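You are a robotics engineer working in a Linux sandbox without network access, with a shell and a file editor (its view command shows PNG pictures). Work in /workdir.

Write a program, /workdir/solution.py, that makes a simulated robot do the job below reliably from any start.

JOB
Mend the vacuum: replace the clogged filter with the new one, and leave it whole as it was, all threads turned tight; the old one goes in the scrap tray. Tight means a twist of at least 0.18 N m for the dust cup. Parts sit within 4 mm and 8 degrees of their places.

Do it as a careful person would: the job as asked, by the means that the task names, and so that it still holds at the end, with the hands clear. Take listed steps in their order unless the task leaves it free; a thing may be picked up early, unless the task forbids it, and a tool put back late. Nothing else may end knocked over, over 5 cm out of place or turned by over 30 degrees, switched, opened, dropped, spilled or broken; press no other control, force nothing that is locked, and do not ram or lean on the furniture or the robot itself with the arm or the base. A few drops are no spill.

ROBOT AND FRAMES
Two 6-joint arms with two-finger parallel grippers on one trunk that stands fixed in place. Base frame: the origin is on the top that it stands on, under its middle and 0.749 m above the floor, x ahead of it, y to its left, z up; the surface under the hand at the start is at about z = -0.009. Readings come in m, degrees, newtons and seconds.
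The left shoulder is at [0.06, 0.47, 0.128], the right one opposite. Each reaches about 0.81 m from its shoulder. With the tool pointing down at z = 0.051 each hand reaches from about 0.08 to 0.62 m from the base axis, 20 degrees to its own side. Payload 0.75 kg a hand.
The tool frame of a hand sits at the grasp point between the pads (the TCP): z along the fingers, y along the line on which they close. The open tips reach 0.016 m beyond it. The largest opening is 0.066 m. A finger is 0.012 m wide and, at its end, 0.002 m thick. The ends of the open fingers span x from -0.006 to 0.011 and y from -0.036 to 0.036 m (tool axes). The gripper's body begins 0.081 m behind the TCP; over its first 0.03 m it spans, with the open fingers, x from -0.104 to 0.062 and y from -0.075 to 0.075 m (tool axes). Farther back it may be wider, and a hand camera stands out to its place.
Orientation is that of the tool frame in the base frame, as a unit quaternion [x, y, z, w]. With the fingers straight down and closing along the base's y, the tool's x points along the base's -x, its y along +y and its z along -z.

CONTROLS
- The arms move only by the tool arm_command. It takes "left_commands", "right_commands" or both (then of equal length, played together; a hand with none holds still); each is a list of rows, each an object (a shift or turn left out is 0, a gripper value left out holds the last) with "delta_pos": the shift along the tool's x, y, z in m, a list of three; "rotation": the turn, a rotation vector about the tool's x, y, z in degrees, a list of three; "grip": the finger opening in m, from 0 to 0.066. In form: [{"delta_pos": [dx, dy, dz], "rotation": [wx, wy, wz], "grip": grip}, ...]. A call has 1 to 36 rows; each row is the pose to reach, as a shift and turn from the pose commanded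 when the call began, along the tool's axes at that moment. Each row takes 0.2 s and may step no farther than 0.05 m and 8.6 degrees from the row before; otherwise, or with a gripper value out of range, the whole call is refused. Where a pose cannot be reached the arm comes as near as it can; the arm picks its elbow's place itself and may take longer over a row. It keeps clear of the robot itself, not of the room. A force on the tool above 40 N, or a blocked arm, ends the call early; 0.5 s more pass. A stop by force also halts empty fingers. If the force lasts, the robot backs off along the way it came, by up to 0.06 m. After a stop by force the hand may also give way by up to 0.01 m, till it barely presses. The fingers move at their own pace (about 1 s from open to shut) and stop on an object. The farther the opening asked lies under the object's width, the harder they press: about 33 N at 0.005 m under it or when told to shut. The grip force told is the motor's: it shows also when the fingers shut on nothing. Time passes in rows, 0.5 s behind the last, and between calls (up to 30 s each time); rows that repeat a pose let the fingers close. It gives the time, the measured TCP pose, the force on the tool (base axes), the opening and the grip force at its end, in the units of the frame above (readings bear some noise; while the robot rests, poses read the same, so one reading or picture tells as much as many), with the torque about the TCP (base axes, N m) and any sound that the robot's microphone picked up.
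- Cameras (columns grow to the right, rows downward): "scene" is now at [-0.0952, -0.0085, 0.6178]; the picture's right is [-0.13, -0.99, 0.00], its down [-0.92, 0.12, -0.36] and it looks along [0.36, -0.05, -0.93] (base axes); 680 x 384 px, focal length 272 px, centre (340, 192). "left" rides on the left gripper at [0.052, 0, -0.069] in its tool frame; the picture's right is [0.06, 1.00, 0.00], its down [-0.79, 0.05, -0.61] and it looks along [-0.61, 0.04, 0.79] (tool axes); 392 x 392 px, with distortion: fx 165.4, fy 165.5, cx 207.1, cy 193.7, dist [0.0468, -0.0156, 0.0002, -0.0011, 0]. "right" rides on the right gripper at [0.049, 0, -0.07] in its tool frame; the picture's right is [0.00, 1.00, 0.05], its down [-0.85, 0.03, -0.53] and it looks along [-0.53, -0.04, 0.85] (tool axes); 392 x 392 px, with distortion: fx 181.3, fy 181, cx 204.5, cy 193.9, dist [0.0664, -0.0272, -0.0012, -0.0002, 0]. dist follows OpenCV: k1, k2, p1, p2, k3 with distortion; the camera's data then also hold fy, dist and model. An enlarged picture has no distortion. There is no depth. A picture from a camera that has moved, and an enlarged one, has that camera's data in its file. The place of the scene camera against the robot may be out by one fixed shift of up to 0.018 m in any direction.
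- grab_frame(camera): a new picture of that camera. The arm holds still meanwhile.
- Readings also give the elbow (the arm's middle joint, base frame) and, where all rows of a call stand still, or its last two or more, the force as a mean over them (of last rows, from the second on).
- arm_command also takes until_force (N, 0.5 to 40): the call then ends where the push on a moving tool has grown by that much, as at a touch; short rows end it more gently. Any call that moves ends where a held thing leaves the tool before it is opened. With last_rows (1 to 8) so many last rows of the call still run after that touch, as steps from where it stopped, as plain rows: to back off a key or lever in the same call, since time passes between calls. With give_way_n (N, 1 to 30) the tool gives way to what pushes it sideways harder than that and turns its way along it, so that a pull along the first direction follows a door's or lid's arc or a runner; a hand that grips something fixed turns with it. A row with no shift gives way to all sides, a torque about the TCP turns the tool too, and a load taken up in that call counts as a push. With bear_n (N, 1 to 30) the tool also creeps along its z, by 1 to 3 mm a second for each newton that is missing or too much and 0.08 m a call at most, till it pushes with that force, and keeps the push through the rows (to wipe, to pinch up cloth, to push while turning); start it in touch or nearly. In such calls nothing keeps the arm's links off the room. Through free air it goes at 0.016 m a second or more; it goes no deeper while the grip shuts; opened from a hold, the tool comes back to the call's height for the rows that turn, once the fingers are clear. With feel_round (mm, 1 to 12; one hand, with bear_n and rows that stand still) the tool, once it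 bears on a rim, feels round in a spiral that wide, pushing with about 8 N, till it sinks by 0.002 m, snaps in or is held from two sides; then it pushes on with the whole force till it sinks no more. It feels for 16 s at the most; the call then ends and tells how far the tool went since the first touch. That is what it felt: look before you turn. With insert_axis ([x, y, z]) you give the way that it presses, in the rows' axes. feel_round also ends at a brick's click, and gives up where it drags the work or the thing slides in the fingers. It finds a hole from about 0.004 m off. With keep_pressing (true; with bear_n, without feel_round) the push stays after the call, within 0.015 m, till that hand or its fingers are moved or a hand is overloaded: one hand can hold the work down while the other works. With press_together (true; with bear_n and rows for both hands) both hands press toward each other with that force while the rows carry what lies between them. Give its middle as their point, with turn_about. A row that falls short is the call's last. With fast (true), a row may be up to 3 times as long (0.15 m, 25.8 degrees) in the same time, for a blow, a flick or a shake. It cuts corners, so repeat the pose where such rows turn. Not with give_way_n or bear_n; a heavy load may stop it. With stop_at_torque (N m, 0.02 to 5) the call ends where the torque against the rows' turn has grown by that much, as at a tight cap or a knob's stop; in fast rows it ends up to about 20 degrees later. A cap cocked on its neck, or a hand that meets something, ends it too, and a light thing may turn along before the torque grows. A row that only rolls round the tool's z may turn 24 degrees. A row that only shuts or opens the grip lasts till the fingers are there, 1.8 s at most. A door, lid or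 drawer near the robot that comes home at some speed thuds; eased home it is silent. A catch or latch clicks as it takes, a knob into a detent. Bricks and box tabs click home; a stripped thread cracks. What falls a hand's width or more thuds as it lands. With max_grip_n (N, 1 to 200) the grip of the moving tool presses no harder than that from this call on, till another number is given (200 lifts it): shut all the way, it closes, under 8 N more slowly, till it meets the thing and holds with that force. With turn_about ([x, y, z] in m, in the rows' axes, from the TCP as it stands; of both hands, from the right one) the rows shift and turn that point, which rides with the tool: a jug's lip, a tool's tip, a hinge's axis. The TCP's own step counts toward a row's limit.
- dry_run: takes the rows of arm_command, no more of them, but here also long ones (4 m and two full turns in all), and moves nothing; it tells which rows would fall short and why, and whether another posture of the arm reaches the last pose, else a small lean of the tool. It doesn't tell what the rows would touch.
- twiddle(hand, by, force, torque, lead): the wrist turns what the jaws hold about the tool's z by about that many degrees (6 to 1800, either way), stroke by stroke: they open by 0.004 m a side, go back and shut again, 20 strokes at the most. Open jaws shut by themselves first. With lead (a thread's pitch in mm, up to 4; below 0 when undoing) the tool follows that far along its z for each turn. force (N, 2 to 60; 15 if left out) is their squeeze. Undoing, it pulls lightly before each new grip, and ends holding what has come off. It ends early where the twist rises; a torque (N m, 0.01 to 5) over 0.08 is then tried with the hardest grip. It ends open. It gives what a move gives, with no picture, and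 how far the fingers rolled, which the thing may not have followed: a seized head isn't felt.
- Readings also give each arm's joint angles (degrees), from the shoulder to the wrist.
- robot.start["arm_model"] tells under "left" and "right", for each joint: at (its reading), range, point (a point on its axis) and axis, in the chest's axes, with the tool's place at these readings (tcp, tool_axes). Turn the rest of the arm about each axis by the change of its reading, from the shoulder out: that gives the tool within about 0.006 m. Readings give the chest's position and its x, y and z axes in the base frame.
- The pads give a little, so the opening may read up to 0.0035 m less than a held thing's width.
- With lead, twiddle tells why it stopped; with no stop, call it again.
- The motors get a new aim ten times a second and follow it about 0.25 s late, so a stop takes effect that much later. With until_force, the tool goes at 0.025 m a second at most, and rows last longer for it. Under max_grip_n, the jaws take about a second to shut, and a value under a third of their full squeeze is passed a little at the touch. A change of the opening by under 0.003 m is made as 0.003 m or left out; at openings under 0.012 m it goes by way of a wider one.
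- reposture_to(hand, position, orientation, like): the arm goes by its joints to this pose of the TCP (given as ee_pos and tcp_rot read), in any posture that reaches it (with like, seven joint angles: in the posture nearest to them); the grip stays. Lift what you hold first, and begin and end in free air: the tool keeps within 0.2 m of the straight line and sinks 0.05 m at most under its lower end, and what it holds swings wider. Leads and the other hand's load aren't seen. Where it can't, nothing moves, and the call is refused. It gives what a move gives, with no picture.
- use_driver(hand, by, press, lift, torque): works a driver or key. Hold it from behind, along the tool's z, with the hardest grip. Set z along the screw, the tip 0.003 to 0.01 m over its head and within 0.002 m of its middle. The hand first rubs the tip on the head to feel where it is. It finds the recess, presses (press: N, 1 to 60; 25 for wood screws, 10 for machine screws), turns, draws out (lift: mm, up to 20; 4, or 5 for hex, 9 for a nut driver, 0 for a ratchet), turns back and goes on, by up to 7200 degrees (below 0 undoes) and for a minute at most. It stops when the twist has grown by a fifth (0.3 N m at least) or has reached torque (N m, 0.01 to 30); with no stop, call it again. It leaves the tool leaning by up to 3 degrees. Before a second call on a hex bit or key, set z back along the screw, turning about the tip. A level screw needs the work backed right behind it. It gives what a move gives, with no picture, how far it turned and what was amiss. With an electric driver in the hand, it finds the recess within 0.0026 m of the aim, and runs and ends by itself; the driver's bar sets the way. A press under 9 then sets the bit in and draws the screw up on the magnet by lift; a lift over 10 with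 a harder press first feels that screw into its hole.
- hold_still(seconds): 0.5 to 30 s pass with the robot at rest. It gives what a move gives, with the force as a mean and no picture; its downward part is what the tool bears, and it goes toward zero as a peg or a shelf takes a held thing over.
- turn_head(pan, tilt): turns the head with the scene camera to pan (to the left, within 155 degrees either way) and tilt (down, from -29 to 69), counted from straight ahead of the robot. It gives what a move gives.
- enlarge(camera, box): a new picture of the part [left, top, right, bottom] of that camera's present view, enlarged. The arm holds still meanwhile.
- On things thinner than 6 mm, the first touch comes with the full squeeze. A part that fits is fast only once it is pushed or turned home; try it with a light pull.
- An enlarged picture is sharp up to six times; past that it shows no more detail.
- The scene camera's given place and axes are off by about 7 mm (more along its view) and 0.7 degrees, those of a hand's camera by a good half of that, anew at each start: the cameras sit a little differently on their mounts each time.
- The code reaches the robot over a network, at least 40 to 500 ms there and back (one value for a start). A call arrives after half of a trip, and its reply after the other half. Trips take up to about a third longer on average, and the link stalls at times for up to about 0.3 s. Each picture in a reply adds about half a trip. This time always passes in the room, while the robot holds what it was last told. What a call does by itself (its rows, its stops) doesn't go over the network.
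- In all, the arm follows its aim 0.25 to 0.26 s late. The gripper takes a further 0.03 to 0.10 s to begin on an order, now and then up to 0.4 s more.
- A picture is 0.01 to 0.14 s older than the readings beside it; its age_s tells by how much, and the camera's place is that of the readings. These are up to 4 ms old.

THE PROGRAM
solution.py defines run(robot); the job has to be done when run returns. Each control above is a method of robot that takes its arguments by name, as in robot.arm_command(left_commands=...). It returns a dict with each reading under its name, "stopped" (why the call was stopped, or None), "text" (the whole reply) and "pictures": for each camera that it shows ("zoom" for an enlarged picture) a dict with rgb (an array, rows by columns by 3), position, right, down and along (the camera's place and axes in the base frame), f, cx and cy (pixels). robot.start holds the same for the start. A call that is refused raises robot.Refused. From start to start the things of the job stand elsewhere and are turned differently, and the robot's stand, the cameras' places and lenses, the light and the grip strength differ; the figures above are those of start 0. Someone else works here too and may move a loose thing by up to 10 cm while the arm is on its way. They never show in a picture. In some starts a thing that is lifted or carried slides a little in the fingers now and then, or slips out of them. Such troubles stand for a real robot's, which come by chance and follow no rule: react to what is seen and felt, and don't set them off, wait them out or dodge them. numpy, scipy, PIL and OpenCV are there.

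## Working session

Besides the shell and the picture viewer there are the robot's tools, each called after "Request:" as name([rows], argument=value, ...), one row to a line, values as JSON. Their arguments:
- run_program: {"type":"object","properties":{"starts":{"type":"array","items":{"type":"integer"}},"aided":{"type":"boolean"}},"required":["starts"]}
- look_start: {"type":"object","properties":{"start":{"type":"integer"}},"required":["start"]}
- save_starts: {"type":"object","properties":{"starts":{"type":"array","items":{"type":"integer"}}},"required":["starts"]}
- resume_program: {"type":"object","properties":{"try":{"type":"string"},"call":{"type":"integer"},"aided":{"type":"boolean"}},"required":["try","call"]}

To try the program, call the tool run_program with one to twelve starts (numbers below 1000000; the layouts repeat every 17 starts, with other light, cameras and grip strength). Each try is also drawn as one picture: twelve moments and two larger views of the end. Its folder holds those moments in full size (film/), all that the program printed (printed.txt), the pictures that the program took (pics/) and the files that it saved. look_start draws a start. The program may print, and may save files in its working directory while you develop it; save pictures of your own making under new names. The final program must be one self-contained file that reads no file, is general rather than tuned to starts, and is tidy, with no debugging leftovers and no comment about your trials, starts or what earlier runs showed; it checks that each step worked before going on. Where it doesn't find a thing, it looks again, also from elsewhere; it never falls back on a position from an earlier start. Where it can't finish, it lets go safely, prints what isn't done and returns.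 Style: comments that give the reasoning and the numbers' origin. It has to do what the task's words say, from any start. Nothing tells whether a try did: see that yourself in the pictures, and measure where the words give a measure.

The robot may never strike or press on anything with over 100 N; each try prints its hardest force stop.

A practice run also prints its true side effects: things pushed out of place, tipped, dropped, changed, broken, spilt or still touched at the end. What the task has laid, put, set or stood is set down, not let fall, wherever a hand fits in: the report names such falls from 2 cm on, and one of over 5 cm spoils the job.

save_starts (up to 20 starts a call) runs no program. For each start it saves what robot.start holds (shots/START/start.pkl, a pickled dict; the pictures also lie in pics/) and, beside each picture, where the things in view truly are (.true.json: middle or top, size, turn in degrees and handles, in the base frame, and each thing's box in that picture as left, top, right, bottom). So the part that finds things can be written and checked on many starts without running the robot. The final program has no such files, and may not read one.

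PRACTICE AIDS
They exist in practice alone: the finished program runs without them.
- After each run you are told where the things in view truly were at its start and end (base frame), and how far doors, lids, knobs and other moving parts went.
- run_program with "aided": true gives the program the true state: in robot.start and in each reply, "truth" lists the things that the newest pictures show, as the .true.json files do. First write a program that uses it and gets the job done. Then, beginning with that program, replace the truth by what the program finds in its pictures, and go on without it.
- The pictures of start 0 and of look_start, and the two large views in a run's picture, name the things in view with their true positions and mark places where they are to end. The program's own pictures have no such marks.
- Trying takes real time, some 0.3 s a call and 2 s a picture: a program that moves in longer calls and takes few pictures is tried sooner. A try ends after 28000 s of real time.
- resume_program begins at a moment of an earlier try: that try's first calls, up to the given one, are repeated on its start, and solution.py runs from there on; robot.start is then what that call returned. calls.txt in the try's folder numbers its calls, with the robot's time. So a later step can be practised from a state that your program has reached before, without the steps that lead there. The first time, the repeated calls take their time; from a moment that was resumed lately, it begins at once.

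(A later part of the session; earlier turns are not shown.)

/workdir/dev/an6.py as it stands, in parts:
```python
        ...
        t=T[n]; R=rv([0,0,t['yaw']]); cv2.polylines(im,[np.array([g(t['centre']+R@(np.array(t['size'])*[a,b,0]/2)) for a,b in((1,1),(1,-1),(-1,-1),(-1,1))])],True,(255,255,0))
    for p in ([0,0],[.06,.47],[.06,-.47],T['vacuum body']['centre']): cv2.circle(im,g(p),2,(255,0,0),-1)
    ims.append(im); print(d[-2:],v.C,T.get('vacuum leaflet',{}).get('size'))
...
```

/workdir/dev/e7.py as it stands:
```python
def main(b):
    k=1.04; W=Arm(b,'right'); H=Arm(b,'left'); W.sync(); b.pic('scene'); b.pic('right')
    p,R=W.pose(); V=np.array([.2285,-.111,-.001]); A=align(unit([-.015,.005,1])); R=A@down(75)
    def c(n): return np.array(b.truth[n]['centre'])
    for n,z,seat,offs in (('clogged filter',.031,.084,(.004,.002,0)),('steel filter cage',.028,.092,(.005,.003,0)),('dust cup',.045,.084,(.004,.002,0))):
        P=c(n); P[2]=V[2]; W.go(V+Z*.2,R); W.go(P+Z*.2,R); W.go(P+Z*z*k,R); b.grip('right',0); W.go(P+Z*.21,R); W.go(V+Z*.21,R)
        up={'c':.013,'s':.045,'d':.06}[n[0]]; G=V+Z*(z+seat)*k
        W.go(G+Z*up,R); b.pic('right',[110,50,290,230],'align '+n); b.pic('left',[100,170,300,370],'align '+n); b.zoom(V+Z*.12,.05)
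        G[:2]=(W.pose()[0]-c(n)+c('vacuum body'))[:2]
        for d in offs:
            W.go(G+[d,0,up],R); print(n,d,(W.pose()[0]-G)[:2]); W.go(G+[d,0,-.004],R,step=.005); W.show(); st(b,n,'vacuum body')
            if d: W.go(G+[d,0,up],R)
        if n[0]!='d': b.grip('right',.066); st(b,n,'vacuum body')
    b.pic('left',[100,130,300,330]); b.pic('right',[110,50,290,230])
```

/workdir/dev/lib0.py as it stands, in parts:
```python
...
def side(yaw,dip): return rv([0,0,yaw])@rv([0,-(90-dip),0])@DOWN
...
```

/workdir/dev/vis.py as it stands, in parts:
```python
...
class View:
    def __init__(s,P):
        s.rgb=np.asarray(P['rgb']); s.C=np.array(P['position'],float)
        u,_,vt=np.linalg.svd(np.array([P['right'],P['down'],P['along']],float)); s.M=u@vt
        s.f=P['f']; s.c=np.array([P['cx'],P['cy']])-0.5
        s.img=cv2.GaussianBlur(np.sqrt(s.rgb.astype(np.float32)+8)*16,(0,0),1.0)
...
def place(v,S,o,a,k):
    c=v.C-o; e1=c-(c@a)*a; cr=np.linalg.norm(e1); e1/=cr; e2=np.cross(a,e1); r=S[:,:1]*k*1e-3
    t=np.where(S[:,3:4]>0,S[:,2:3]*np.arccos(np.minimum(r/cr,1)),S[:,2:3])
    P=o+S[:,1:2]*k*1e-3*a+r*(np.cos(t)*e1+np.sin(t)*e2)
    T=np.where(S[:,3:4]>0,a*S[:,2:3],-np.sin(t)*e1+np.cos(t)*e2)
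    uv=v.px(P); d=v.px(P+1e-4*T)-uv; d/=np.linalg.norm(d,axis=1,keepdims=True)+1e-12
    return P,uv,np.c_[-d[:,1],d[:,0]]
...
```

View /tmp/a.png

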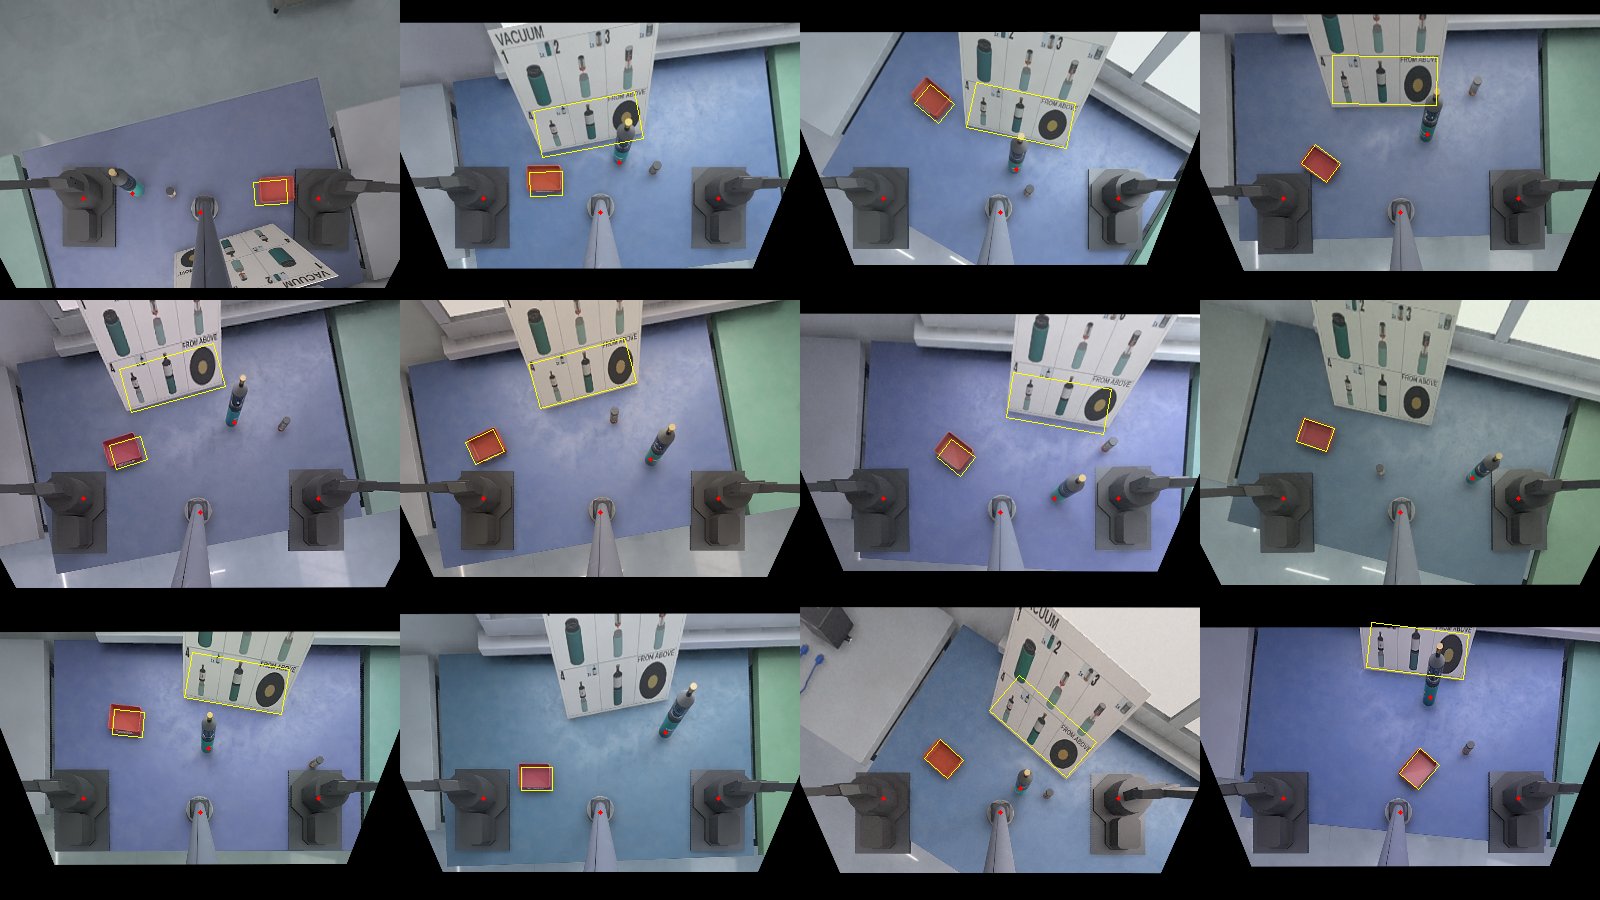

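```bash
mkdir -p /workdir/src && cd /workdir && cat > src/a_geometry.py <<'E'
"""Replace the clogged filter of a hand vacuum with a two-armed robot.

One hand (the holder) grips the vacuum's body from the side. The other (the
worker) comes from above: it unscrews the dust cup, lifts out the cage and the
clogged filter, fits the new filter, the cage and the cup, and screws the cup
tight. The old filter is then stood in the scrap tray.

All parts are solids of revolution, so they are located by fitting their
outlines to the edges in a picture. The arms are soft and their readings are
some millimetres and degrees off, so every grasp and every insertion is aimed
with that hand's own camera from close by.

Units are metres and degrees, in the base frame, unless a comment says otherwise.
"""
from collections import namedtuple

import cv2
import numpy as np
from scipy.spatial.transform import Rotation


class Trouble(Exception):
    """A step did not work."""


class Missing(Trouble):
    """A thing is not where it was: it has been moved or has left the fingers."""


# ---------------------------------------------------------------- geometry

AHEAD, LEFT, UP = np.eye(3)
FINGERS_DOWN = np.diag([-1.0, 1.0, -1.0])

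# The arm's dimensions, taken from the joint axes in robot.start["arm_model"].
SHOULDER = {"left": np.array([0.06, 0.47, 0.128]), "right": np.array([0.06, -0.47, 0.128])}
UPPER_ARM, FOREARM, HAND = 0.30585, 0.3, 0.19975
ELBOW_CRANK = 11.228
JOINT_SIGNS = {"left": np.array([-1, 1, 1, -1, 1, -1]), "right": np.ones(6)}

# Where a part is: the middle of its lower end, and the direction to its top.
Pose = namedtuple("Pose", "foot axis")


def length(v):
    return np.linalg.norm(v, axis=-1)


def unit(v):
    return v / np.maximum(length(v), 1e-12)[..., None]


def angle_between(a, b):
    return np.degrees(np.arctan2(length(np.cross(a, b)), a @ b))


def about(axis, degrees):
    """Rotation matrix (or an array of them) about a unit axis."""
    angle = np.radians(np.asarray(degrees, float))[..., None, None]
    skew = np.cross(np.eye(3), axis)
    return np.eye(3) + np.sin(angle) * skew + (1 - np.cos(angle)) * (skew @ skew)


def rotation_vector(frame):
    return np.degrees(Rotation.from_matrix(frame).as_rotvec())


def swing(a, b):
    """The smallest rotation that takes direction a to direction b."""
    return about(unit(np.cross(a, b)), angle_between(a, b))


def heading(v):
    return np.degrees(np.arctan2(v[..., 1], v[..., 0]))


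def tool_frame(yaw, lean=0.0):
    """Fingers down and closing across the heading yaw, then leant to point along it."""
    return about(UP, yaw) @ about(LEFT, -np.asarray(lean)) @ FINGERS_DOWN


def linkage(side, q):
    """TCP, tool frame, wrist and elbow for joint angles q (or an array of them)."""
    q = np.moveaxis(q, -1, 0)
    waist = about(UP, q[0])
    elbow = SHOULDER[side] + UPPER_ARM * (waist @ about(LEFT, q[1] + ELBOW_CRANK))[..., 2]
    forearm = waist @ about(LEFT, q[1] + q[2])
    wrist = elbow + FOREARM * forearm[..., 2]
    frame = forearm @ about(UP, q[3]) @ about(LEFT, q[4]) @ about(UP, q[5])
    return wrist + HAND * frame[..., 2], frame, wrist, elbow


def joint_angles(side, tcp, frame):
    """The inverse of linkage, with the elbow up and the forearm rolled by under 90 degrees."""
    wrist = tcp - HAND * frame[..., 2] - SHOULDER[side]
    span = np.clip(length(wrist), 0.02, UPPER_ARM + FOREARM - 1e-4)
    waist = heading(wrist)
    slope = np.degrees(np.arctan2(length(wrist[..., :2]), wrist[..., 2]))

    def corner(near, far):
        return np.degrees(np.arccos((near ** 2 + span ** 2 - far ** 2) / (2 * near * span)))

    shoulder = slope - corner(UPPER_ARM, FOREARM) - ELBOW_CRANK
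    forearm = slope + corner(FOREARM, UPPER_ARM)
    rest = about(LEFT, -forearm) @ about(UP, -waist) @ frame
    roll = heading(rest[..., 2] * np.where(rest[..., :1, 2] < 0, -1, 1))
    rest = about(UP, -roll) @ rest
    pitch = np.degrees(np.arctan2(rest[..., 0, 2], rest[..., 2, 2]))
    twist = np.degrees(np.arctan2(rest[..., 1, 0], rest[..., 1, 1]))
    return np.stack([waist, shoulder, forearm - shoulder, roll, pitch, twist], -1)


E
cat > src/b_vision.py <<'E'
# ---------------------------------------------------------------- the parts

class Shape:
    """A solid of revolution, in millimetres at its nominal size, z up from its foot.

    profile: (radius, z) along its outside.  rings: (radius, z) of circles that
    show as edges.  walls: (radius, from z, to z) of cylinders whose silhouette
    shows.  paint: (colour, radius, z) of circles on its surface.
    """

    def __init__(self, profile, rings, walls, paint):
        self.profile, self.rings, self.walls, self.paint = profile, rings, walls, paint
        self.radius, self.height = np.max(profile, axis=0)

    def under(self, top, z):
        """This shape with another one slipped over it down to height z."""
        return Shape([p for p in self.profile if p[1] < z] + [(r, h + z) for r, h in top.profile],
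                     self.rings + [(r, h + z) for r, h in top.rings],
                     self.walls + [(r, a + z, b + z) for r, a, b in top.walls],
                     self.paint + [(colour, r, h + z) for colour, r, h in top.paint])


# Measured in enlarged pictures. One scale factor for all of them is found at run time.
BODY = Shape(profile=[(25, 0), (26, 1.5), (26, 78), (24, 79.9), (22, 80), (22, 92)],
             rings=[(25.8, 2), (26, 78), (22, 80), (22, 92), (16.5, 92)],
             walls=[(26, 4, 77)],
             paint=[("teal", 26, 20), ("teal", 26, 65)])
CUP = Shape(profile=[(26, 0), (26, 64), (8, 80), (7, 91), (9, 92), (9, 102)],
            rings=[(26, 0), (26, 14), (26, 61), (26, 64), (9, 102)],
            walls=[(26, 2, 60)],
            paint=[("grey", 26, 7), ("grey", 17, 72.2), ("yellow", 5, 102), ("yellow", 9, 97)])
CAGE = Shape(profile=[(19.3, 0), (19.3, 41.5), (18, 43)],
             rings=[(19.3, 0), (19.3, 41.5)],
             walls=[(19.3, 2, 40)],
             paint=[])
FILTER = Shape(profile=[(15.9, 0), (15.9, 45), (14.5, 46)],
               rings=[(15.9, 0), (15.9, 45)],
               walls=[(15.9, 1, 8), (15.2, 12, 40)],
               paint=[("orange", 15.9, 4), ("grey", 9, 46)])
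VACUUM = BODY.under(CUP, 80)


# ---------------------------------------------------------------- seeing

# A fitted pose, and the share of the outline that lies on edges of the picture.
Fit = namedtuple("Fit", "pose support")


class View:
    """A picture without distortion, and the camera that took it."""

    def __init__(self, picture, eye, axes):
        self.rgb = np.asarray(picture["rgb"], np.float32)
        self.eye, self.axes = eye, axes
        self.focal = picture["f"]
        self.centre = np.array([picture["cx"], picture["cy"]]) - 0.5
        self.size = np.array(self.rgb.shape[1::-1])
        # The square root evens out the grain and brings out edges between dark things.
        self.tones = cv2.GaussianBlur(16 * np.sqrt(self.rgb + 8), (0, 0), 1.0)
        self.hsv = cv2.cvtColor(cv2.GaussianBlur(self.rgb / 255, (0, 0), 0.8), cv2.COLOR_RGB2HSV)

    def pixel(self, points):
        local = (points - self.eye) @ self.axes.T
        return self.centre + self.focal * local[..., :2] / np.maximum(local[..., 2:], 1e-3)

    def on_level(self, pixels, z):
        """Where the rays through these pixels meet the level z."""
        rays = (pixels - self.centre) / self.focal @ self.axes[:2] + self.axes[2]
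        return self.eye + rays * (z - self.eye[2]) / np.minimum(rays[..., 2:], -1e-3)

    def shows(self, pixels):
        return ((pixels > 3) & (pixels < self.size - 4)).all(-1)

    def box(self, point, radius):
        """The square of the picture that holds a ball, for enlarging."""
        half = min(self.focal * radius / max((point - self.eye) @ self.axes[2], 0.03), self.size.min() / 2 - 1)
        middle = np.clip(self.pixel(point), half, self.size - 1 - half)
        return [int(edge) for edge in (*(middle - half), *(middle + half))]

    def coloured(self, colour):
        """Mask of a colour; the limits are wide because light and colour cast vary."""
        hue, saturation, value = np.moveaxis(self.hsv, 2, 0)
        if colour == "grey":
            return saturation < 0.35
        middle, spread, least = {"teal": (183, 28, 0.3), "yellow": (45, 27, 0.2),
                                 "orange": (20, 28, 0.3), "red": (0, 32, 0.33)}[colour]
        return (abs((hue - middle + 180) % 360 - 180) < spread) & (saturation > least) & (value > 0.07)

    def grain(self, blur):
        """Edge directions as complex numbers: twice the angle, and a size that levels off at 1."""
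        dx, dy = (cv2.Sobel(self.tones, -1, *order) / 8 for order in ((1, 0), (0, 1)))
        power = (dx * dx + dy * dy).sum(2) + 6
        parts = np.dstack([(dx * dx - dy * dy).sum(2) / power, 2 * (dx * dy).sum(2) / power])
        return cv2.GaussianBlur(parts, (0, 0), blur) @ np.array([1, 1j], np.complex64)

    def trace(self, points, tangents):
        """Pixels of points on a curve, and the curve's normals in the picture."""
        pixels = self.pixel(points)
        along = unit(self.pixel(points + 1e-4 * tangents) - pixels)
        return pixels, along[..., ::-1] * [-1, 1]

    def nearest_edges(self, pixels, normals, reach):
        """For each pixel, how far along its normal the likeliest edge lies, and a weight 0..1."""
        steps = np.arange(-reach - 2, reach + 3)
        lines = pixels[:, None] + normals[:, None] * steps[:, None]
        sideways = (normals[:, ::-1] * [1, -1])[:, None]
        tones = np.mean([sample(self.tones, lines + shift * sideways) for shift in (-3, -1.5, 0, 1.5, 3)], 0)
        slope = length(tones[:, 2:] - tones[:, :-2]) / 2
        before, here, after, steps = slope[:, :-2], slope[:, 1:-1], slope[:, 2:], steps[2:-2]
        peak = (here >= before) & (here >= after)
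        merit = peak * here / (here + 4) * np.exp(-(steps / reach) ** 2)
        best = np.arange(len(pixels)), merit.argmax(1)
        before, here, after = before[best], here[best], after[best]
        fraction = np.clip(0.5 * (before - after) / np.minimum(before - 2 * here + after, -1e-6), -0.5, 0.5)
        return steps[best[1]] + fraction, peak[best] * here ** 2 / (here ** 2 + 4) * self.shows(pixels)


def camera_of(picture):
    """The given place of a picture's camera, and its axes (as rows) made square."""
    u, _, vt = np.linalg.svd(np.array([picture["right"], picture["down"], picture["along"]], float))
    return np.array(picture["position"], float), u @ vt


def sample(image, pixels):
    """The image's values at a 2-D array of pixels."""
    return cv2.remap(image, pixels.astype(np.float32), None, cv2.INTER_LINEAR, borderMode=cv2.BORDER_REPLICATE)


def blobs(mask, least):
    """The pixels of each patch in a mask, the largest patch first."""
    _, labels, stats, _ = cv2.connectedComponentsWithStats(mask.astype(np.uint8))
    order = 1 + np.argsort(-stats[1:, cv2.CC_STAT_AREA])
    return [np.argwhere(labels == i)[:, ::-1].astype(float) for i in order if stats[i, cv2.CC_STAT_AREA] >= least]


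def lattice(*ticks):
    return np.stack(np.meshgrid(*ticks, indexing="ij"), -1).reshape(-1, len(ticks))


def spread(reach, step):
    """Even steps to both sides of 0."""
    count = int(np.ceil(reach / step))
    return np.arange(-count, count + 1) * step


def edge_match(view, grain, points, tangents, shifts):
    """For each shift of a curve, how well it runs along the picture's edges (-1..1)."""
    normals = view.trace(points, tangents)[1] @ [1, -1j]
    pixels = view.pixel(points + shifts[:, None])
    column, row = np.moveaxis(np.clip(np.rint(pixels), 0, view.size - 1).astype(int), -1, 0)
    return ((grain[row, column] * normals ** 2).real * view.shows(pixels)).mean(1)


def robust_step(slopes, gaps, weights, reach, stiffness, rest):
    """Least squares for slopes @ step = gaps that ignores outliers and is drawn toward rest.

    Neighbouring samples of an edge share their errors, so ten count as one.
    """
    step = np.zeros(len(rest))
    noise = max(0.5, reach / 4)
    for slack in (2, 2, 1, 1, 1, 1):
        trust = weights / (1 + ((gaps - slopes @ step) / (slack * noise)) ** 2) ** 2 / (10 * noise ** 2)
        step = np.linalg.solve(slopes.T @ (slopes * trust[:, None]) + np.diag(stiffness),
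                               slopes.T @ (trust * gaps) + stiffness * rest)
    return step, np.mean(weights * (abs(gaps - slopes @ step) < 1.2))


def straight_edges(segments, spacing):
    """Points and tangents along straight segments, short of their corners."""
    points, tangents = [], []
    for a, b in np.asarray(segments, float):
        count = int(length(b - a) / spacing)
        points += list(np.linspace(a, b, count + 2)[1:-1])
        tangents += [unit(b - a)] * count
    return np.array(points), np.array(tangents)


def camera_error(sights, reach):
    """How far a camera lies from its given place, judged by known edges of the robot.

    sights: (view, points, tangents) for each picture. Gives the shift and its support.
    """
    view, points, _ = sights[0]
    step = 3 * np.median((points - view.eye) @ view.axes[2]) / view.focal
    shifts = lattice(spread(reach, step), spread(reach, step), spread(reach * 0.6, 3 * step)) @ view.axes
    shift = shifts[np.argmax(sum(edge_match(v, v.grain(2), p, t, shifts) for v, p, t in sights))]
    for window in (7, 5, 4, 3, 3):
        slopes, edges = [], []
        for view, points, tangents in sights:
            pixels, normals = view.trace(points + shift, tangents)
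            edges.append(view.nearest_edges(pixels, normals, window))
            slopes.append([((view.pixel(points + shift + 1e-4 * e) - pixels) * normals).sum(1) / 1e-4
                           for e in np.eye(3)])
        change, support = robust_step(np.hstack(slopes).T, *np.hstack(edges), window,
                                      np.full(3, reach ** -2), -shift)
        shift = shift + change
    return -shift, support


class Part:
    """A shape at its true size, with the means to find it in a picture."""

    def __init__(self, name, shape, scale, grasp_mm):
        self.name, self.shape, self.scale, self.grasp_mm = name, shape, scale, grasp_mm
        self.pose = None

    @property
    def mm(self):
        return self.scale * 1e-3

    @property
    def radius(self):
        return self.shape.radius * self.mm

    @property
    def height(self):
        return self.shape.height * self.mm

    def grasp_point(self, pose):
        return pose.foot + pose.axis * self.grasp_mm * self.mm

    def hides(self, pose, eye, points, swell=-0.15):
        """Which points lie behind this part, swollen by so many millimetres."""
        steps = np.geomspace(1.5, 250, 70)[:, None]
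        rays = ((points - pose.foot) / self.mm)[:, None] + unit(eye - points)[:, None] * steps
        z = rays @ pose.axis
        radii, heights = np.transpose(self.shape.profile)
        return (length(rays - z[..., None] * pose.axis) < np.interp(z, heights, radii + swell, 0, 0)).any(1)

    def curve(self, pose, eye, marks):
        """Points and tangents of marks: rows of radius, z, angle from the eye's side, silhouette side."""
        radius, z, angle, edge = marks.T[..., None]
        toward = eye - pose.foot - (eye - pose.foot) @ pose.axis * pose.axis
        grazing = np.arccos(np.minimum(radius * self.mm / length(toward), 1))
        angle = angle + edge * grazing
        near, across = unit(toward), np.cross(pose.axis, unit(toward))
        points = pose.foot + self.mm * (z * pose.axis + radius * (np.cos(angle) * near + np.sin(angle) * across))
        return points, np.where(edge != 0, edge * pose.axis, np.cos(angle) * across - np.sin(angle) * near)

    def in_sight(self, view, pose, marks, screens):
        """Those of the marks that neither this part nor the screens (part, pose) hide."""
        points, _ = self.curve(pose, view.eye, marks)
        seen = view.shows(view.pixel(points)) & ~self.hides(pose, view.eye, points)
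        for other, other_pose in screens:
            seen &= ~other.hides(other_pose, view.eye, points, swell=0.7)
        return marks[seen]

    def outline(self, view, pose, screens=()):
        marks = [(r, z, angle, 0) for r, z in self.shape.rings
                 for angle in np.linspace(-np.pi, np.pi, int(3.5 * r), endpoint=False)]
        marks += [(r, z, 0, edge) for r, low, high in self.shape.walls
                  for z in np.arange(low, high, 2.0) for edge in (-1, 1)]
        return self.in_sight(view, pose, np.array(marks), screens)

    def search(self, view, pose, reach, depth, screens=()):
        """The shift of a pose that matches best: by reach across the line of sight, by depth along it."""
        marks = self.outline(view, pose, screens)[::2]
        if len(marks) < 10:
            return Fit(pose, 0.0)
        points, tangents = self.curve(pose, view.eye, marks)
        sight = points.mean(0) - view.eye
        step = max(2.5 * (sight @ view.axes[2]) / view.focal, reach / 25)
        across = unit(np.cross(sight, view.axes[1]))
        shifts = lattice(spread(reach, step), spread(reach, step), spread(depth, 0.03 * length(sight)))
        shifts = shifts @ [across, np.cross(unit(sight), across), unit(sight)]
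        match = edge_match(view, view.grain(2), points, tangents, shifts)
        return Fit(Pose(pose.foot + shifts[match.argmax()], pose.axis), match.max())

    def refine(self, view, pose, tilt, slack=0.01, screens=(), windows=(10, 7, 5, 4, 3, 3, 2)):
        """Pull the outline onto the edges; tilt and slack say how far off the pose may be."""
        across = unit(np.cross(pose.axis, view.eye - pose.foot))
        sideways = np.array([across, np.cross(pose.axis, across)])

        def moved(change):
            axis = unit(pose.axis + change[3:] @ sideways)
            return Pose(pose.foot + change[:3] + (pose.axis - axis) * self.height / 2, axis)

        change = np.zeros(5)
        stiffness = np.array([slack] * 3 + [np.radians(tilt)] * 2) ** -2
        for window in windows:
            marks = self.outline(view, moved(change), screens)
            if len(marks) < 20:
                return Fit(pose, 0.0)
            pixels, normals = view.trace(*self.curve(moved(change), view.eye, marks))
            nudged = [view.pixel(self.curve(moved(change + 1e-5 * e), view.eye, marks)[0]) for e in np.eye(5)]
            slopes = ((nudged - pixels) * normals).sum(-1).T / 1e-5
            step, support = robust_step(slopes, *view.nearest_edges(pixels, normals, window), window,
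                                        stiffness, -change)
            change = change + step
        return Fit(moved(change), support)

    def colour_match(self, view, pose, screens=()):
        """The share of the surface that has the right colour, for the colour that does worst."""
        shares = [1.0]
        for colour in {entry[0] for entry in self.shape.paint}:
            marks = np.array([(r, z, angle, 0) for name, r, z in self.shape.paint if name == colour
                              for angle in np.linspace(-0.9, 0.9, 13)])
            marks = self.in_sight(view, pose, marks, screens)
            if len(marks) > 4:
                pixels = view.pixel(self.curve(pose, view.eye, marks)[0])
                shares.append(sample(view.coloured(colour).astype(np.float32), pixels[None]).mean())
        return min(shares)


E
cat > dev/tools.py <<'E'
import glob,pickle,json,time
exec(''.join(open(f).read() for f in sorted(glob.glob('/workdir/src/*.py'))))
np.set_printoptions(precision=4,suppress=True,linewidth=200,legacy='1.25')
def canvas(v,z=1):
    return cv2.resize((255*(v.rgb/255.)**0.7).astype(np.uint8),None,fx=z,fy=z,interpolation=cv2.INTER_CUBIC)
def dots(im,v,P,z=1,col=(0,255,0)):
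    for p in (v.pixel(P)+.5)*z-.5:
        if abs(p).max()<5000: cv2.circle(im,(int(round(p[0])),int(round(p[1]))),0 if z<1.5 else 1,col,-1)
def draw(v,items,z=1,text=''):
    im=canvas(v,z)
    for (part,pose,scr),col in zip(items,((0,255,0),(255,0,0),(255,255,0),(255,0,255))*9):
        m=part.outline(v,pose,scr)
        if len(m): dots(im,v,part.curve(pose,v.eye,m)[0],z,col)
    for i,t in enumerate(text.split('\n')): cv2.putText(im,t,(3,14+15*i),0,.45,(255,255,0))
    return im
def sheet(ims,cols,path='/tmp/a.png'):
    H=max(i.shape[0] for i in ims); W=max(i.shape[1] for i in ims)
    ims=[np.pad(i,((0,H-i.shape[0]),(0,W-i.shape[1]),(0,0))) for i in ims]; ims+=[ims[0]*0]*(-len(ims)%cols)
    cv2.imwrite(path,np.vstack([np.hstack(ims[i:i+cols]) for i in range(0,len(ims),cols)])[...,::-1])
def layout(s): return {t['name']:t for f in glob.glob('/workdir/shots/%d/pics/*.true.json'%(s%17)) for t in json.load(open(f))['things']}
def true_scale(T): return (T['vacuum body']['size'][2]+T['dust cup']['size'][2]+T['steel filter cage']['size'][2])/.2371
E
cat > dev/t1.py <<'E'
exec(open('dev/tools.py').read())
FE=np.array([[(8.5,-.1,16.6),(-1.5,-.1,16.6)],[(-1.5,-.1,16.6),(-14.9,3.64,-20.4)],[(8.5,1.69,16.6),(12.4,10.69,-3.4)]])*1e-3
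ims=[]
for d in sorted(glob.glob('runs/012_*')):
    L=pickle.load(open(d+'/log.pkl','rb')); out=[]
    for h in ('left','right'):
        E=[e for e in L if e['tag']=='finger' and e['cam']==h]; rd=L[-1]['read']
        p=np.array(rd[h+'_ee_pos']); R=Rotation.from_quat(rd[h+'_tcp_rot']).as_matrix(); C,M=camera_of(E[1]['pic'])
        S=[]
        for e in E:
            f=FE+LEFT*e['read'][h+'_width']/2; S.append((View(e['pic'],R.T@(C-p),M@R),*straight_edges(np.vstack([f,f*[1,-1,1]]),.0015)))
        t=time.time(); s,q=camera_error(S,.012); out+=[np.round(s*1000,1),round(q,2)]
    e=[e for e in L if e['tag']=='full'][0]; v=View(e['pic'],*camera_of(e['pic']))
    c=np.array([(.16,.575,0),(.16,.365,0),(-.155,.365,0),(-.155,.575,0)]); sg=np.stack([c[:-1],c[1:]],1); PT=straight_edges(np.vstack([sg,sg*[1,-1,1]]),.008)
    s,q=camera_error([(v,*PT)],.035); v.eye=v.eye+s; im=canvas(v,2); dots(im,v,PT[0],2); ims.append(im[300:])
    e=[e for e in L if e['tag']=='vacuum body'][0]; C,M=camera_of(e['pic']); T=layout(int(d[-2:])); k=true_scale(T); V=Part('v',VACUUM,k,130); tb=[t for t in e['truth'] if t['name']=='vacuum body'][0]
    o=np.array([*tb['centre'][:2],tb['foot_top_z'][0]]); z=View(e['pic'],C+s,M); f=V.search(z,Pose(o,UP),.025,.0); f=V.refine(z,f.pose,.5,.05)
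    g=z.on_level(z.pixel(f.pose.foot),-.005)
    print(d[-2:],*out,'scene',np.round(s*1000,1),round(q,2),'vac',np.round((g-o)*1000),'k %.3f %.3f'%(k,k*length(g-z.eye)/length(f.pose.foot-z.eye)),round(f.support,2),round(V.colour_match(z,f.pose),2),round(time.time()-t,1))
sheet(ims[:2],1)
E
python3 dev/t1.py
```

```text
17 [-1.5  0.5  4.8] 0.99 [-3.9  1.4  5. ] 0.83 scene [-19.2  15.7  15.3] 0.65 vac [-2. -1.  4.] k 1.029 1.027 0.84 1.0 0.3
18 [ 2.  -2.9 -2.9] 0.92 [-5.3 -0.3  1.8] 0.91 scene [-25.    0.1   6.4] 0.74 vac [-4. -1. -4.] k 1.067 1.083 0.81 0.67 0.2
19 [-2.1 -4.4  0.6] 0.99 [-3.   1.3 -1.8] 0.92 scene [-29.4  -9.2  18.2] 0.7 vac [-12.  -3.   4.] k 1.067 1.080 0.79 0.97 0.2
20 [ 5.4  2.3 -0.9] 0.96 [-1.7  5.1 -1.9] 0.97 scene [-5.9  1.9 22.5] 0.72 vac [2. 4. 3.] k 1.067 1.078 0.8 0.97 0.2
22 [-2.1 -7.5  4.3] 0.88 [-1.   2.2 -4.7] 0.94 scene [-3.5 -9.7  3.6] 0.73 vac [ 5.  2. -4.] k 0.924 0.937 0.81 0.98 0.2
23 [-3.2 -3.7 -3.4] 0.98 [ 0.5  1.  -2.6] 0.85 scene [-3.3  7.8 26.7] 0.67 vac [ 9. -4. -1.] k 1.038 1.055 0.78 1.0 0.2
24 [ 3.1 -4.6 -0.6] 0.95 [-0.6  0.4  3.1] 0.95 scene [-7.7  5.8 -5.7] 0.6 vac [ 3. -3. -3.] k 1.029 1.049 0.8 0.6 0.2
25 [ 3.1 -2.9 -3. ] 0.96 [-1.2 -2.   2.4] 0.94 scene [-10.    7.8  24.2] 0.65 vac [ 1. -3.  5.] k 0.978 1.000 0.82 1.0 0.2
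26 [ 3.1 -1.7  2.9] 0.92 [ 0.4 -2.4 -2.7] 0.94 scene [-19.2  -6.6  18.6] 0.73 vac [-6. -2. -1.] k 0.932 0.946 0.87 0.54 0.2
27 [ 0.5 -1.3  2.4] 0.94 [-4.  -1.1  3.5] 0.93 scene [-20.1  -1.6  14.1] 0.7 vac [-7. -6. -0.] k 1.042 1.060 0.83 0.92 0.2
29 [ 4.7 -1.8 -3.2] 0.97 [ 4.3 -2.8 -0.9] 0.98 scene [7.8 1.8 8.5] 0.52 vac [ 2.  2. -1.] k 0.936 0.946 0.88 0.99 0.2
32 [ 4.  -1.6 -2. ] 0.95 [-3.9  0.4 -1.4] 0.97 scene [-10.5  -7.9  15.5] 0.77 vac [-5. -1.  4.] k 0.978 0.992 0.8 0.5 0.3
```

View /tmp/a.png

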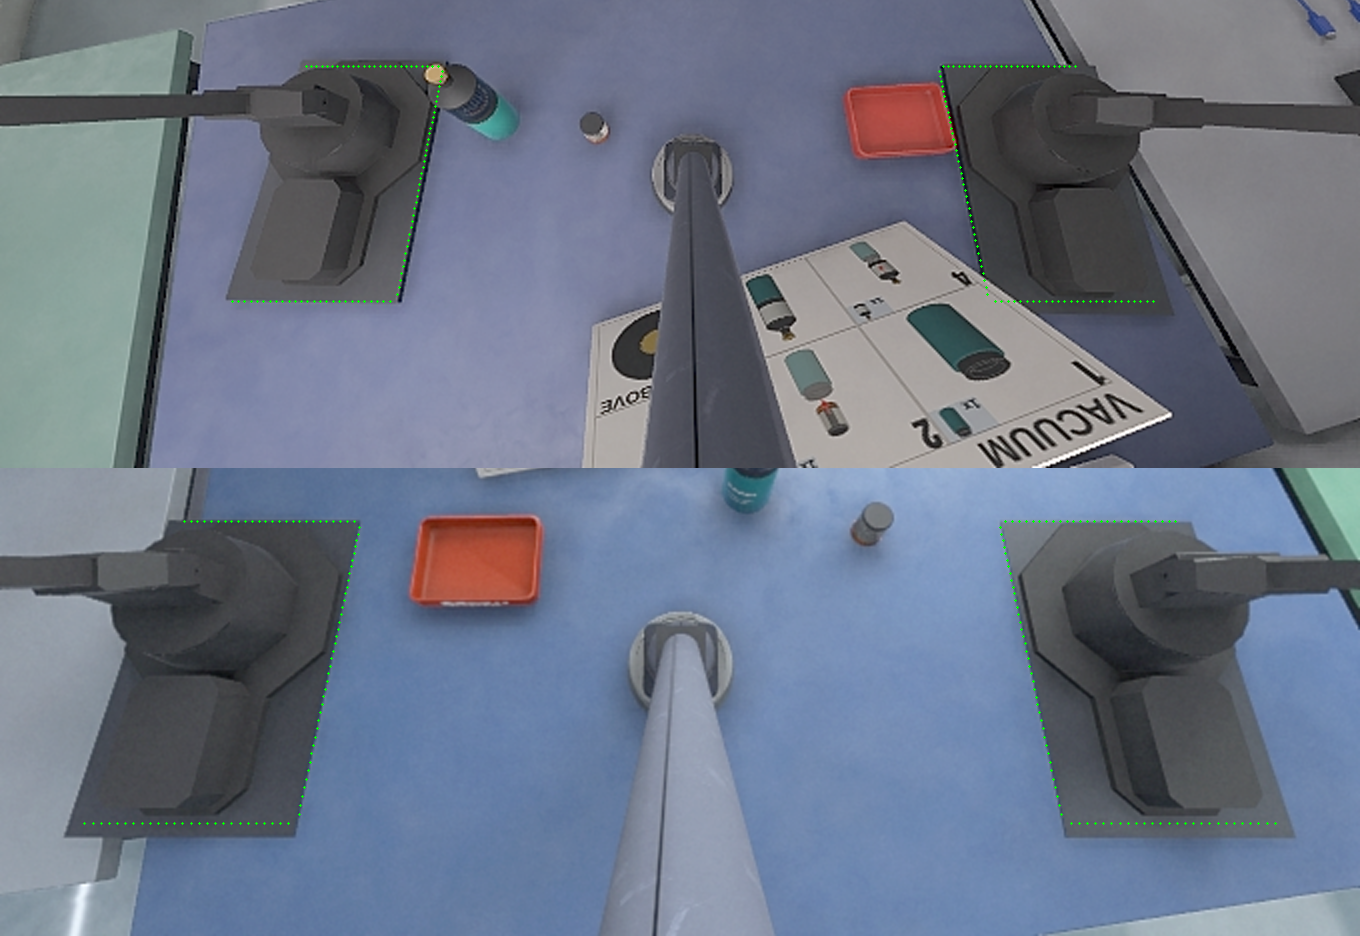

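```bash
cd /workdir && python3 - <<'E'
s=open('src/b_vision.py').read()
a=s.index('def camera_error'); b=s.index('class Part:')
s=s[:a]+'''def true_camera(sights, reach, skew):
    """Correct a camera's given place and axes by known edges of the robot itself.

    sights: (view, points, tangents) for each picture, all from the same place.
    The camera may be off by reach and by skew degrees. Gives eye, axes and support.
    """
    view, points, _ = sights[0]
    eye, axes = view.eye, view.axes

    def seen_as(points, error):
        return eye + Rotation.from_rotvec(error[3:]).apply(points - eye - error[:3])

    step = 3 * np.median((points - eye) @ axes[2]) / view.focal
    shifts = lattice(spread(reach, step), spread(reach, step), spread(reach * 0.6, 2 * step)) @ axes
    match = sum(edge_match(v, v.grain(2), p, t, -shifts) for v, p, t in sights)
    error = np.r_[shifts[match.argmax()], 0, 0, 0]
    stiffness = np.repeat([reach, np.radians(skew)], 3) ** -2
    for window in (10, 7, 5, 4, 3, 3):
        slopes, edges = [], []
        for view, points, tangents in sights:
            pixels, normals = view.trace(seen_as(points, error), tangents)
            edges.append(view.nearest_edges(pixels, normals, window))
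            nudged = [view.pixel(seen_as(points, error + 1e-5 * e)) for e in np.eye(6)]
            slopes.append(((nudged - pixels) * normals).sum(-1) / 1e-5)
        change, support = robust_step(np.hstack(slopes).T, *np.hstack(edges), window, stiffness, -error)
        error = error + change
    return eye + error[:3], axes @ Rotation.from_rotvec(error[3:]).as_matrix(), support


'''+s[b:]
open('src/b_vision.py','w').write(s)
E
cat > dev/t1.py <<'E'
exec(open('dev/tools.py').read())
LL=[(int(d[-2:]),pickle.load(open(d+'/log.pkl','rb'))) for d in sorted(glob.glob('runs/012_*'))]
m=np.array([.167,.358,-.16,.575])
for it in range(4):
  D=[];Rr=[]
  for n,L in LL:
    e=[e for e in L if e['tag']=='full'][0]; v=View(e['pic'],*camera_of(e['pic']))
    c=np.array([(m[0],m[3],0),(m[0],m[1],0),(m[2],m[1],0),(m[2],m[3],0),(-.05,m[3],0)]); sg=np.stack([c[:-1],c[1:]],1); PT=straight_edges(np.vstack([sg,sg*[1,-1,1]]),.008)
    C,M,q=true_camera([(v,*PT)],.035,.7); s=C-v.eye; w=rotation_vector(v.axes.T@M); D.append(np.r_[s*1000,w]); v.eye,v.axes=C,M
    r=[]
    for g,ax in zip(sg,(0,1,0,1)):
        P,Tn=straight_edges([g,g*[1,-1,1]],.008); px,nr=v.trace(P,Tn); d,wt=v.nearest_edges(px,nr,4); r.append(np.median(abs(v.on_level(px+nr*d[:,None],0)[:,ax])))
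    Rr.append(r)
    e=[e for e in L if e['tag']=='vacuum body'][0]; T=layout(n); k=true_scale(T); V=Part('v',VACUUM,k,130); tb=[t for t in e['truth'] if t['name']=='vacuum body'][0]
    o=np.array([*tb['centre'][:2],tb['foot_top_z'][0]]); z=View(e['pic'],C,M); f=V.search(z,Pose(o,UP),.025,.0); f=V.refine(z,f.pose,.5,.05)
    g=z.on_level(z.pixel(f.pose.foot),-.005)
    if it==3: print(n,np.round(D[-1],1),round(q,2),'vac',np.round((g-o)*1000),'k %.3f %.3f'%(k,length(g-z.eye)/length(f.pose.foot-z.eye)),round(f.support,2),round(V.colour_match(z,f.pose),2),np.round(np.degrees(f.pose.axis[:2]),1))
  D=np.mean(D,0); m=np.median(Rr,0)*[1,1,-1,1]; print(m,D); sc=.618/(.618+D[2]/1000); m[[1,3]]*=sc; m[[0,2]]=-.0946+(m[[0,2]]+.0946-D[0]/1000)*sc
E
python3 dev/t1.py
```

```text
[ 0.1655  0.3581 -0.1598  0.5759] [-8.616  -0.8776  3.3634 -0.0815  0.0999  0.0499]
[ 0.1724  0.3562 -0.1508  0.5734] [ 0.9769 -0.431   0.5929 -0.0487  0.0548  0.0888]
[ 0.1711  0.3559 -0.1517  0.5732] [ 0.344  -0.0894  0.0864 -0.0267  0.0279  0.0841]
17 [-9.   9.4  5.7 -0.6 -0.1 -0.7] 0.89 vac [ 2. -2.  4.] k 1.029 0.986 0.83 1.0 [-0.7  0.3]
18 [-9.5  9.8 -8.6  0.7 -0.1 -0.1] 0.8 vac [ 3.  3. -4.] k 1.067 0.991 0.82 0.68 [-0.2  0.6]
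19 [-7.7 -2.7  1.7  0.5  0.  -0.2] 0.87 vac [3. 1. 4.] k 1.067 0.987 0.78 0.97 [-0.1  0. ]
20 [2.9 4.7 6.6 0.1 0.1 1. ] 0.94 vac [0. 1. 3.] k 1.067 0.987 0.8 0.97 [ 0.1 -0.1]
22 [  2.8 -12.3  -6.2  -0.1   0.1   0.7] 0.84 vac [ 5. -4. -4.] k 0.924 1.000 0.81 0.98 [-0.  -0.2]
23 [-3.5  3.2 11.  -0.3  0.2 -0.1] 0.93 vac [ 3.  1. -1.] k 1.038 0.992 0.77 1.0 [-0.1  0. ]
24 [ -2.3   7.1 -19.9   0.    0.    0.4] 0.89 vac [ 4.  2. -3.] k 1.029 0.996 0.8 0.6 [-0.4  0.1]
25 [ 8.   3.8  8.1 -0.3 -0.  -0. ] 0.79 vac [12.  4.  5.] k 0.978 0.995 0.83 1.0 [-0.3  0.2]
26 [ 4.3  1.5  3.1  0.5 -0.4  0.1] 0.99 vac [ 3.  0. -1.] k 0.932 0.988 0.89 0.54 [ 0.3 -0.1]
27 [-0.8  1.2 -1.6  0.2 -0.  -0.1] 0.95 vac [ 2.  1. -0.] k 1.042 0.994 0.83 0.92 [-0.1 -0.1]
29 [ 8.1 -2.9 -2.5 -0.1  0.4 -0.3] 0.89 vac [ 4. -0. -1.] k 0.936 0.994 0.88 1.0 [-0.2 -0.1]
32 [10.4 -6.3 -0.6  0.1 -0.2  0.1] 0.88 vac [-2.  2.  4.] k 0.978 0.985 0.8 0.5 [ 0.3 -0. ]
[ 0.1707  0.3559 -0.152   0.5734] [ 0.32    1.3674 -0.261   0.0659 -0.0018  0.0769]
```

```bash
cd /workdir && cat > dev/t1.py <<'E'
exec(open('dev/tools.py').read())
LL=[(int(d[-2:]),pickle.load(open(d+'/log.pkl','rb'))) for d in sorted(glob.glob('runs/012_*'))]
m=np.array([.17,.359,-.155,.578]); ims=[]
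for n,L in LL:
    e=[e for e in L if e['tag']=='full'][0]; v=View(e['pic'],*camera_of(e['pic']))
    c=np.array([(m[0],m[3],0),(m[0],m[1],0),(m[2],m[1],0),(m[2],m[3],0),(-.05,m[3],0)]); sg=np.stack([c[:-1],c[1:]],1); PT=straight_edges(np.vstack([sg,sg*[1,-1,1]]),.008)
    v.eye,v.axes,q=true_camera([(v,*PT)],.035,.7); out=[]
    def ch(P):
        c=np.log(np.median(sample(v.rgb,v.pixel(np.array(P))[None])[0],0)+4); return np.round([(c[0]-c[1])*100,(c[2]-c[1])*100,np.exp(c[1])]).astype(int)
    out+=['table',ch(lattice(np.arange(.08,.2,.01),np.arange(-.2,.2,.01),[0])),'plate',ch(lattice(np.arange(-.14,.15,.01),[-.42,-.38,.38,.42],[0]))]
    for nm,sh in(('vacuum body',VACUUM),('new filter',FILTER)):
      for e in [e for e in L if e['tag']==nm]:
        k=true_scale(layout(n)); V=Part('v',sh,k,130); tb=[t for t in e['truth'] if t['name']==nm]
        if not tb: continue
        tb=tb[0]; o=np.array([*tb['centre'][:2],tb['foot_top_z'][0]]); z=View(e['pic'],v.eye,v.axes); f0=V.search(z,Pose(o,UP),.02,.0); f=V.refine(z,f0.pose,.5,.05)
        for c,r,h in sh.paint:
            P=V.curve(f.pose,z.eye,np.array([(r,h,a,0) for a in np.linspace(-.9,.9,13)]))[0]; x=np.median(sample(z.hsv,z.pixel(P)[None])[0],0); out.append('%s %d/%d/%d'%(c[0],x[0],x[1]*100,x[2]*100))
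        if sh is FILTER: ims.append(draw(z,[(V,f.pose,())],2,'%d %.2f %.2f'%(n,f0.support,f.support))[:,:][np.r_[0:20,200:560]][:,np.r_[0:130,220:560]])
    print(n,*out)
sheet(ims,4)
E
python3 dev/t1.py
```

```text
17 table [-6 28 83] plate [ 1  5 39] t 185/59/34 t 175/68/45 g 225/13/14 g 267/3/22 y 35/50/65 y 32/50/45 o 20/74/50 g 236/4/19
18 table [-23  32 109] plate [-5  8 45] t 200/69/31 t 189/79/31 g 224/35/13 g 216/14/21 y 48/56/89 y 46/56/25 o 27/75/30 g 210/8/36
19 table [-22  36 106] plate [-6  5 47] t 199/50/26 t 188/61/27 g 215/24/13 g 203/10/21 y 48/36/82 y 47/37/26 o 25/60/27 g 211/11/32
20 table [-14  27  92] plate [-4  5 38] t 192/62/16 t 184/66/19 g 216/30/8 g 206/7/16 y 40/47/69 y 40/46/19 o 25/72/31 g 152/0/41
22 table [-6 29 91] plate [ 2  9 40] t 202/69/24 t 196/71/29 g 229/28/11 g 265/8/21 y 34/44/87 y 33/45/22 o 14/65/27 g 261/7/32
23 table [ -8  29 108] plate [ 3 -2 44] t 191/54/18 t 178/61/21 g 246/13/10 g 18/11/19 y 40/54/85 y 39/56/23 o 17/63/25 g 28/12/37
24 table [ -9  41 108] plate [-4  9 39] t 200/54/28 t 188/61/28 g 223/37/14 g 225/13/21 y 43/48/77 y 39/48/21 o 11/63/33 g 220/13/46
25 table [-21  10  96] plate [-7 -2 40] t 188/55/22 t 176/64/27 g 204/21/10 g 131/7/17 y 49/46/68 y 49/46/19 o 23/67/32 g 119/6/26
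26 table [-13  37 105] plate [-10   3  43] t 190/71/23 t 181/79/25 g 215/38/12 g 198/12/19 y 47/56/85 y 46/57/23 o 28/73/25 g 189/7/29
27 table [-32  23 114] plate [-11   8  47] t 196/72/22 t 189/72/27 g 215/30/13 g 212/13/24 y 39/33/93 y 38/34/22 o 225/45/13 g 213/14/23
29 table [-21  29  96] plate [ 5  7 40] t 198/58/30 t 185/73/28 g 227/19/13 g 300/2/16 y 38/52/82 y 35/47/25 o 10/66/30 g 188/2/29
32 table [-16  52  82] plate [ 1 20 37] t 204/78/20 t 199/79/25 g 225/41/10 g 233/20/21 y 33/45/77 y 30/48/20 o 13/64/21 g 237/17/34
```

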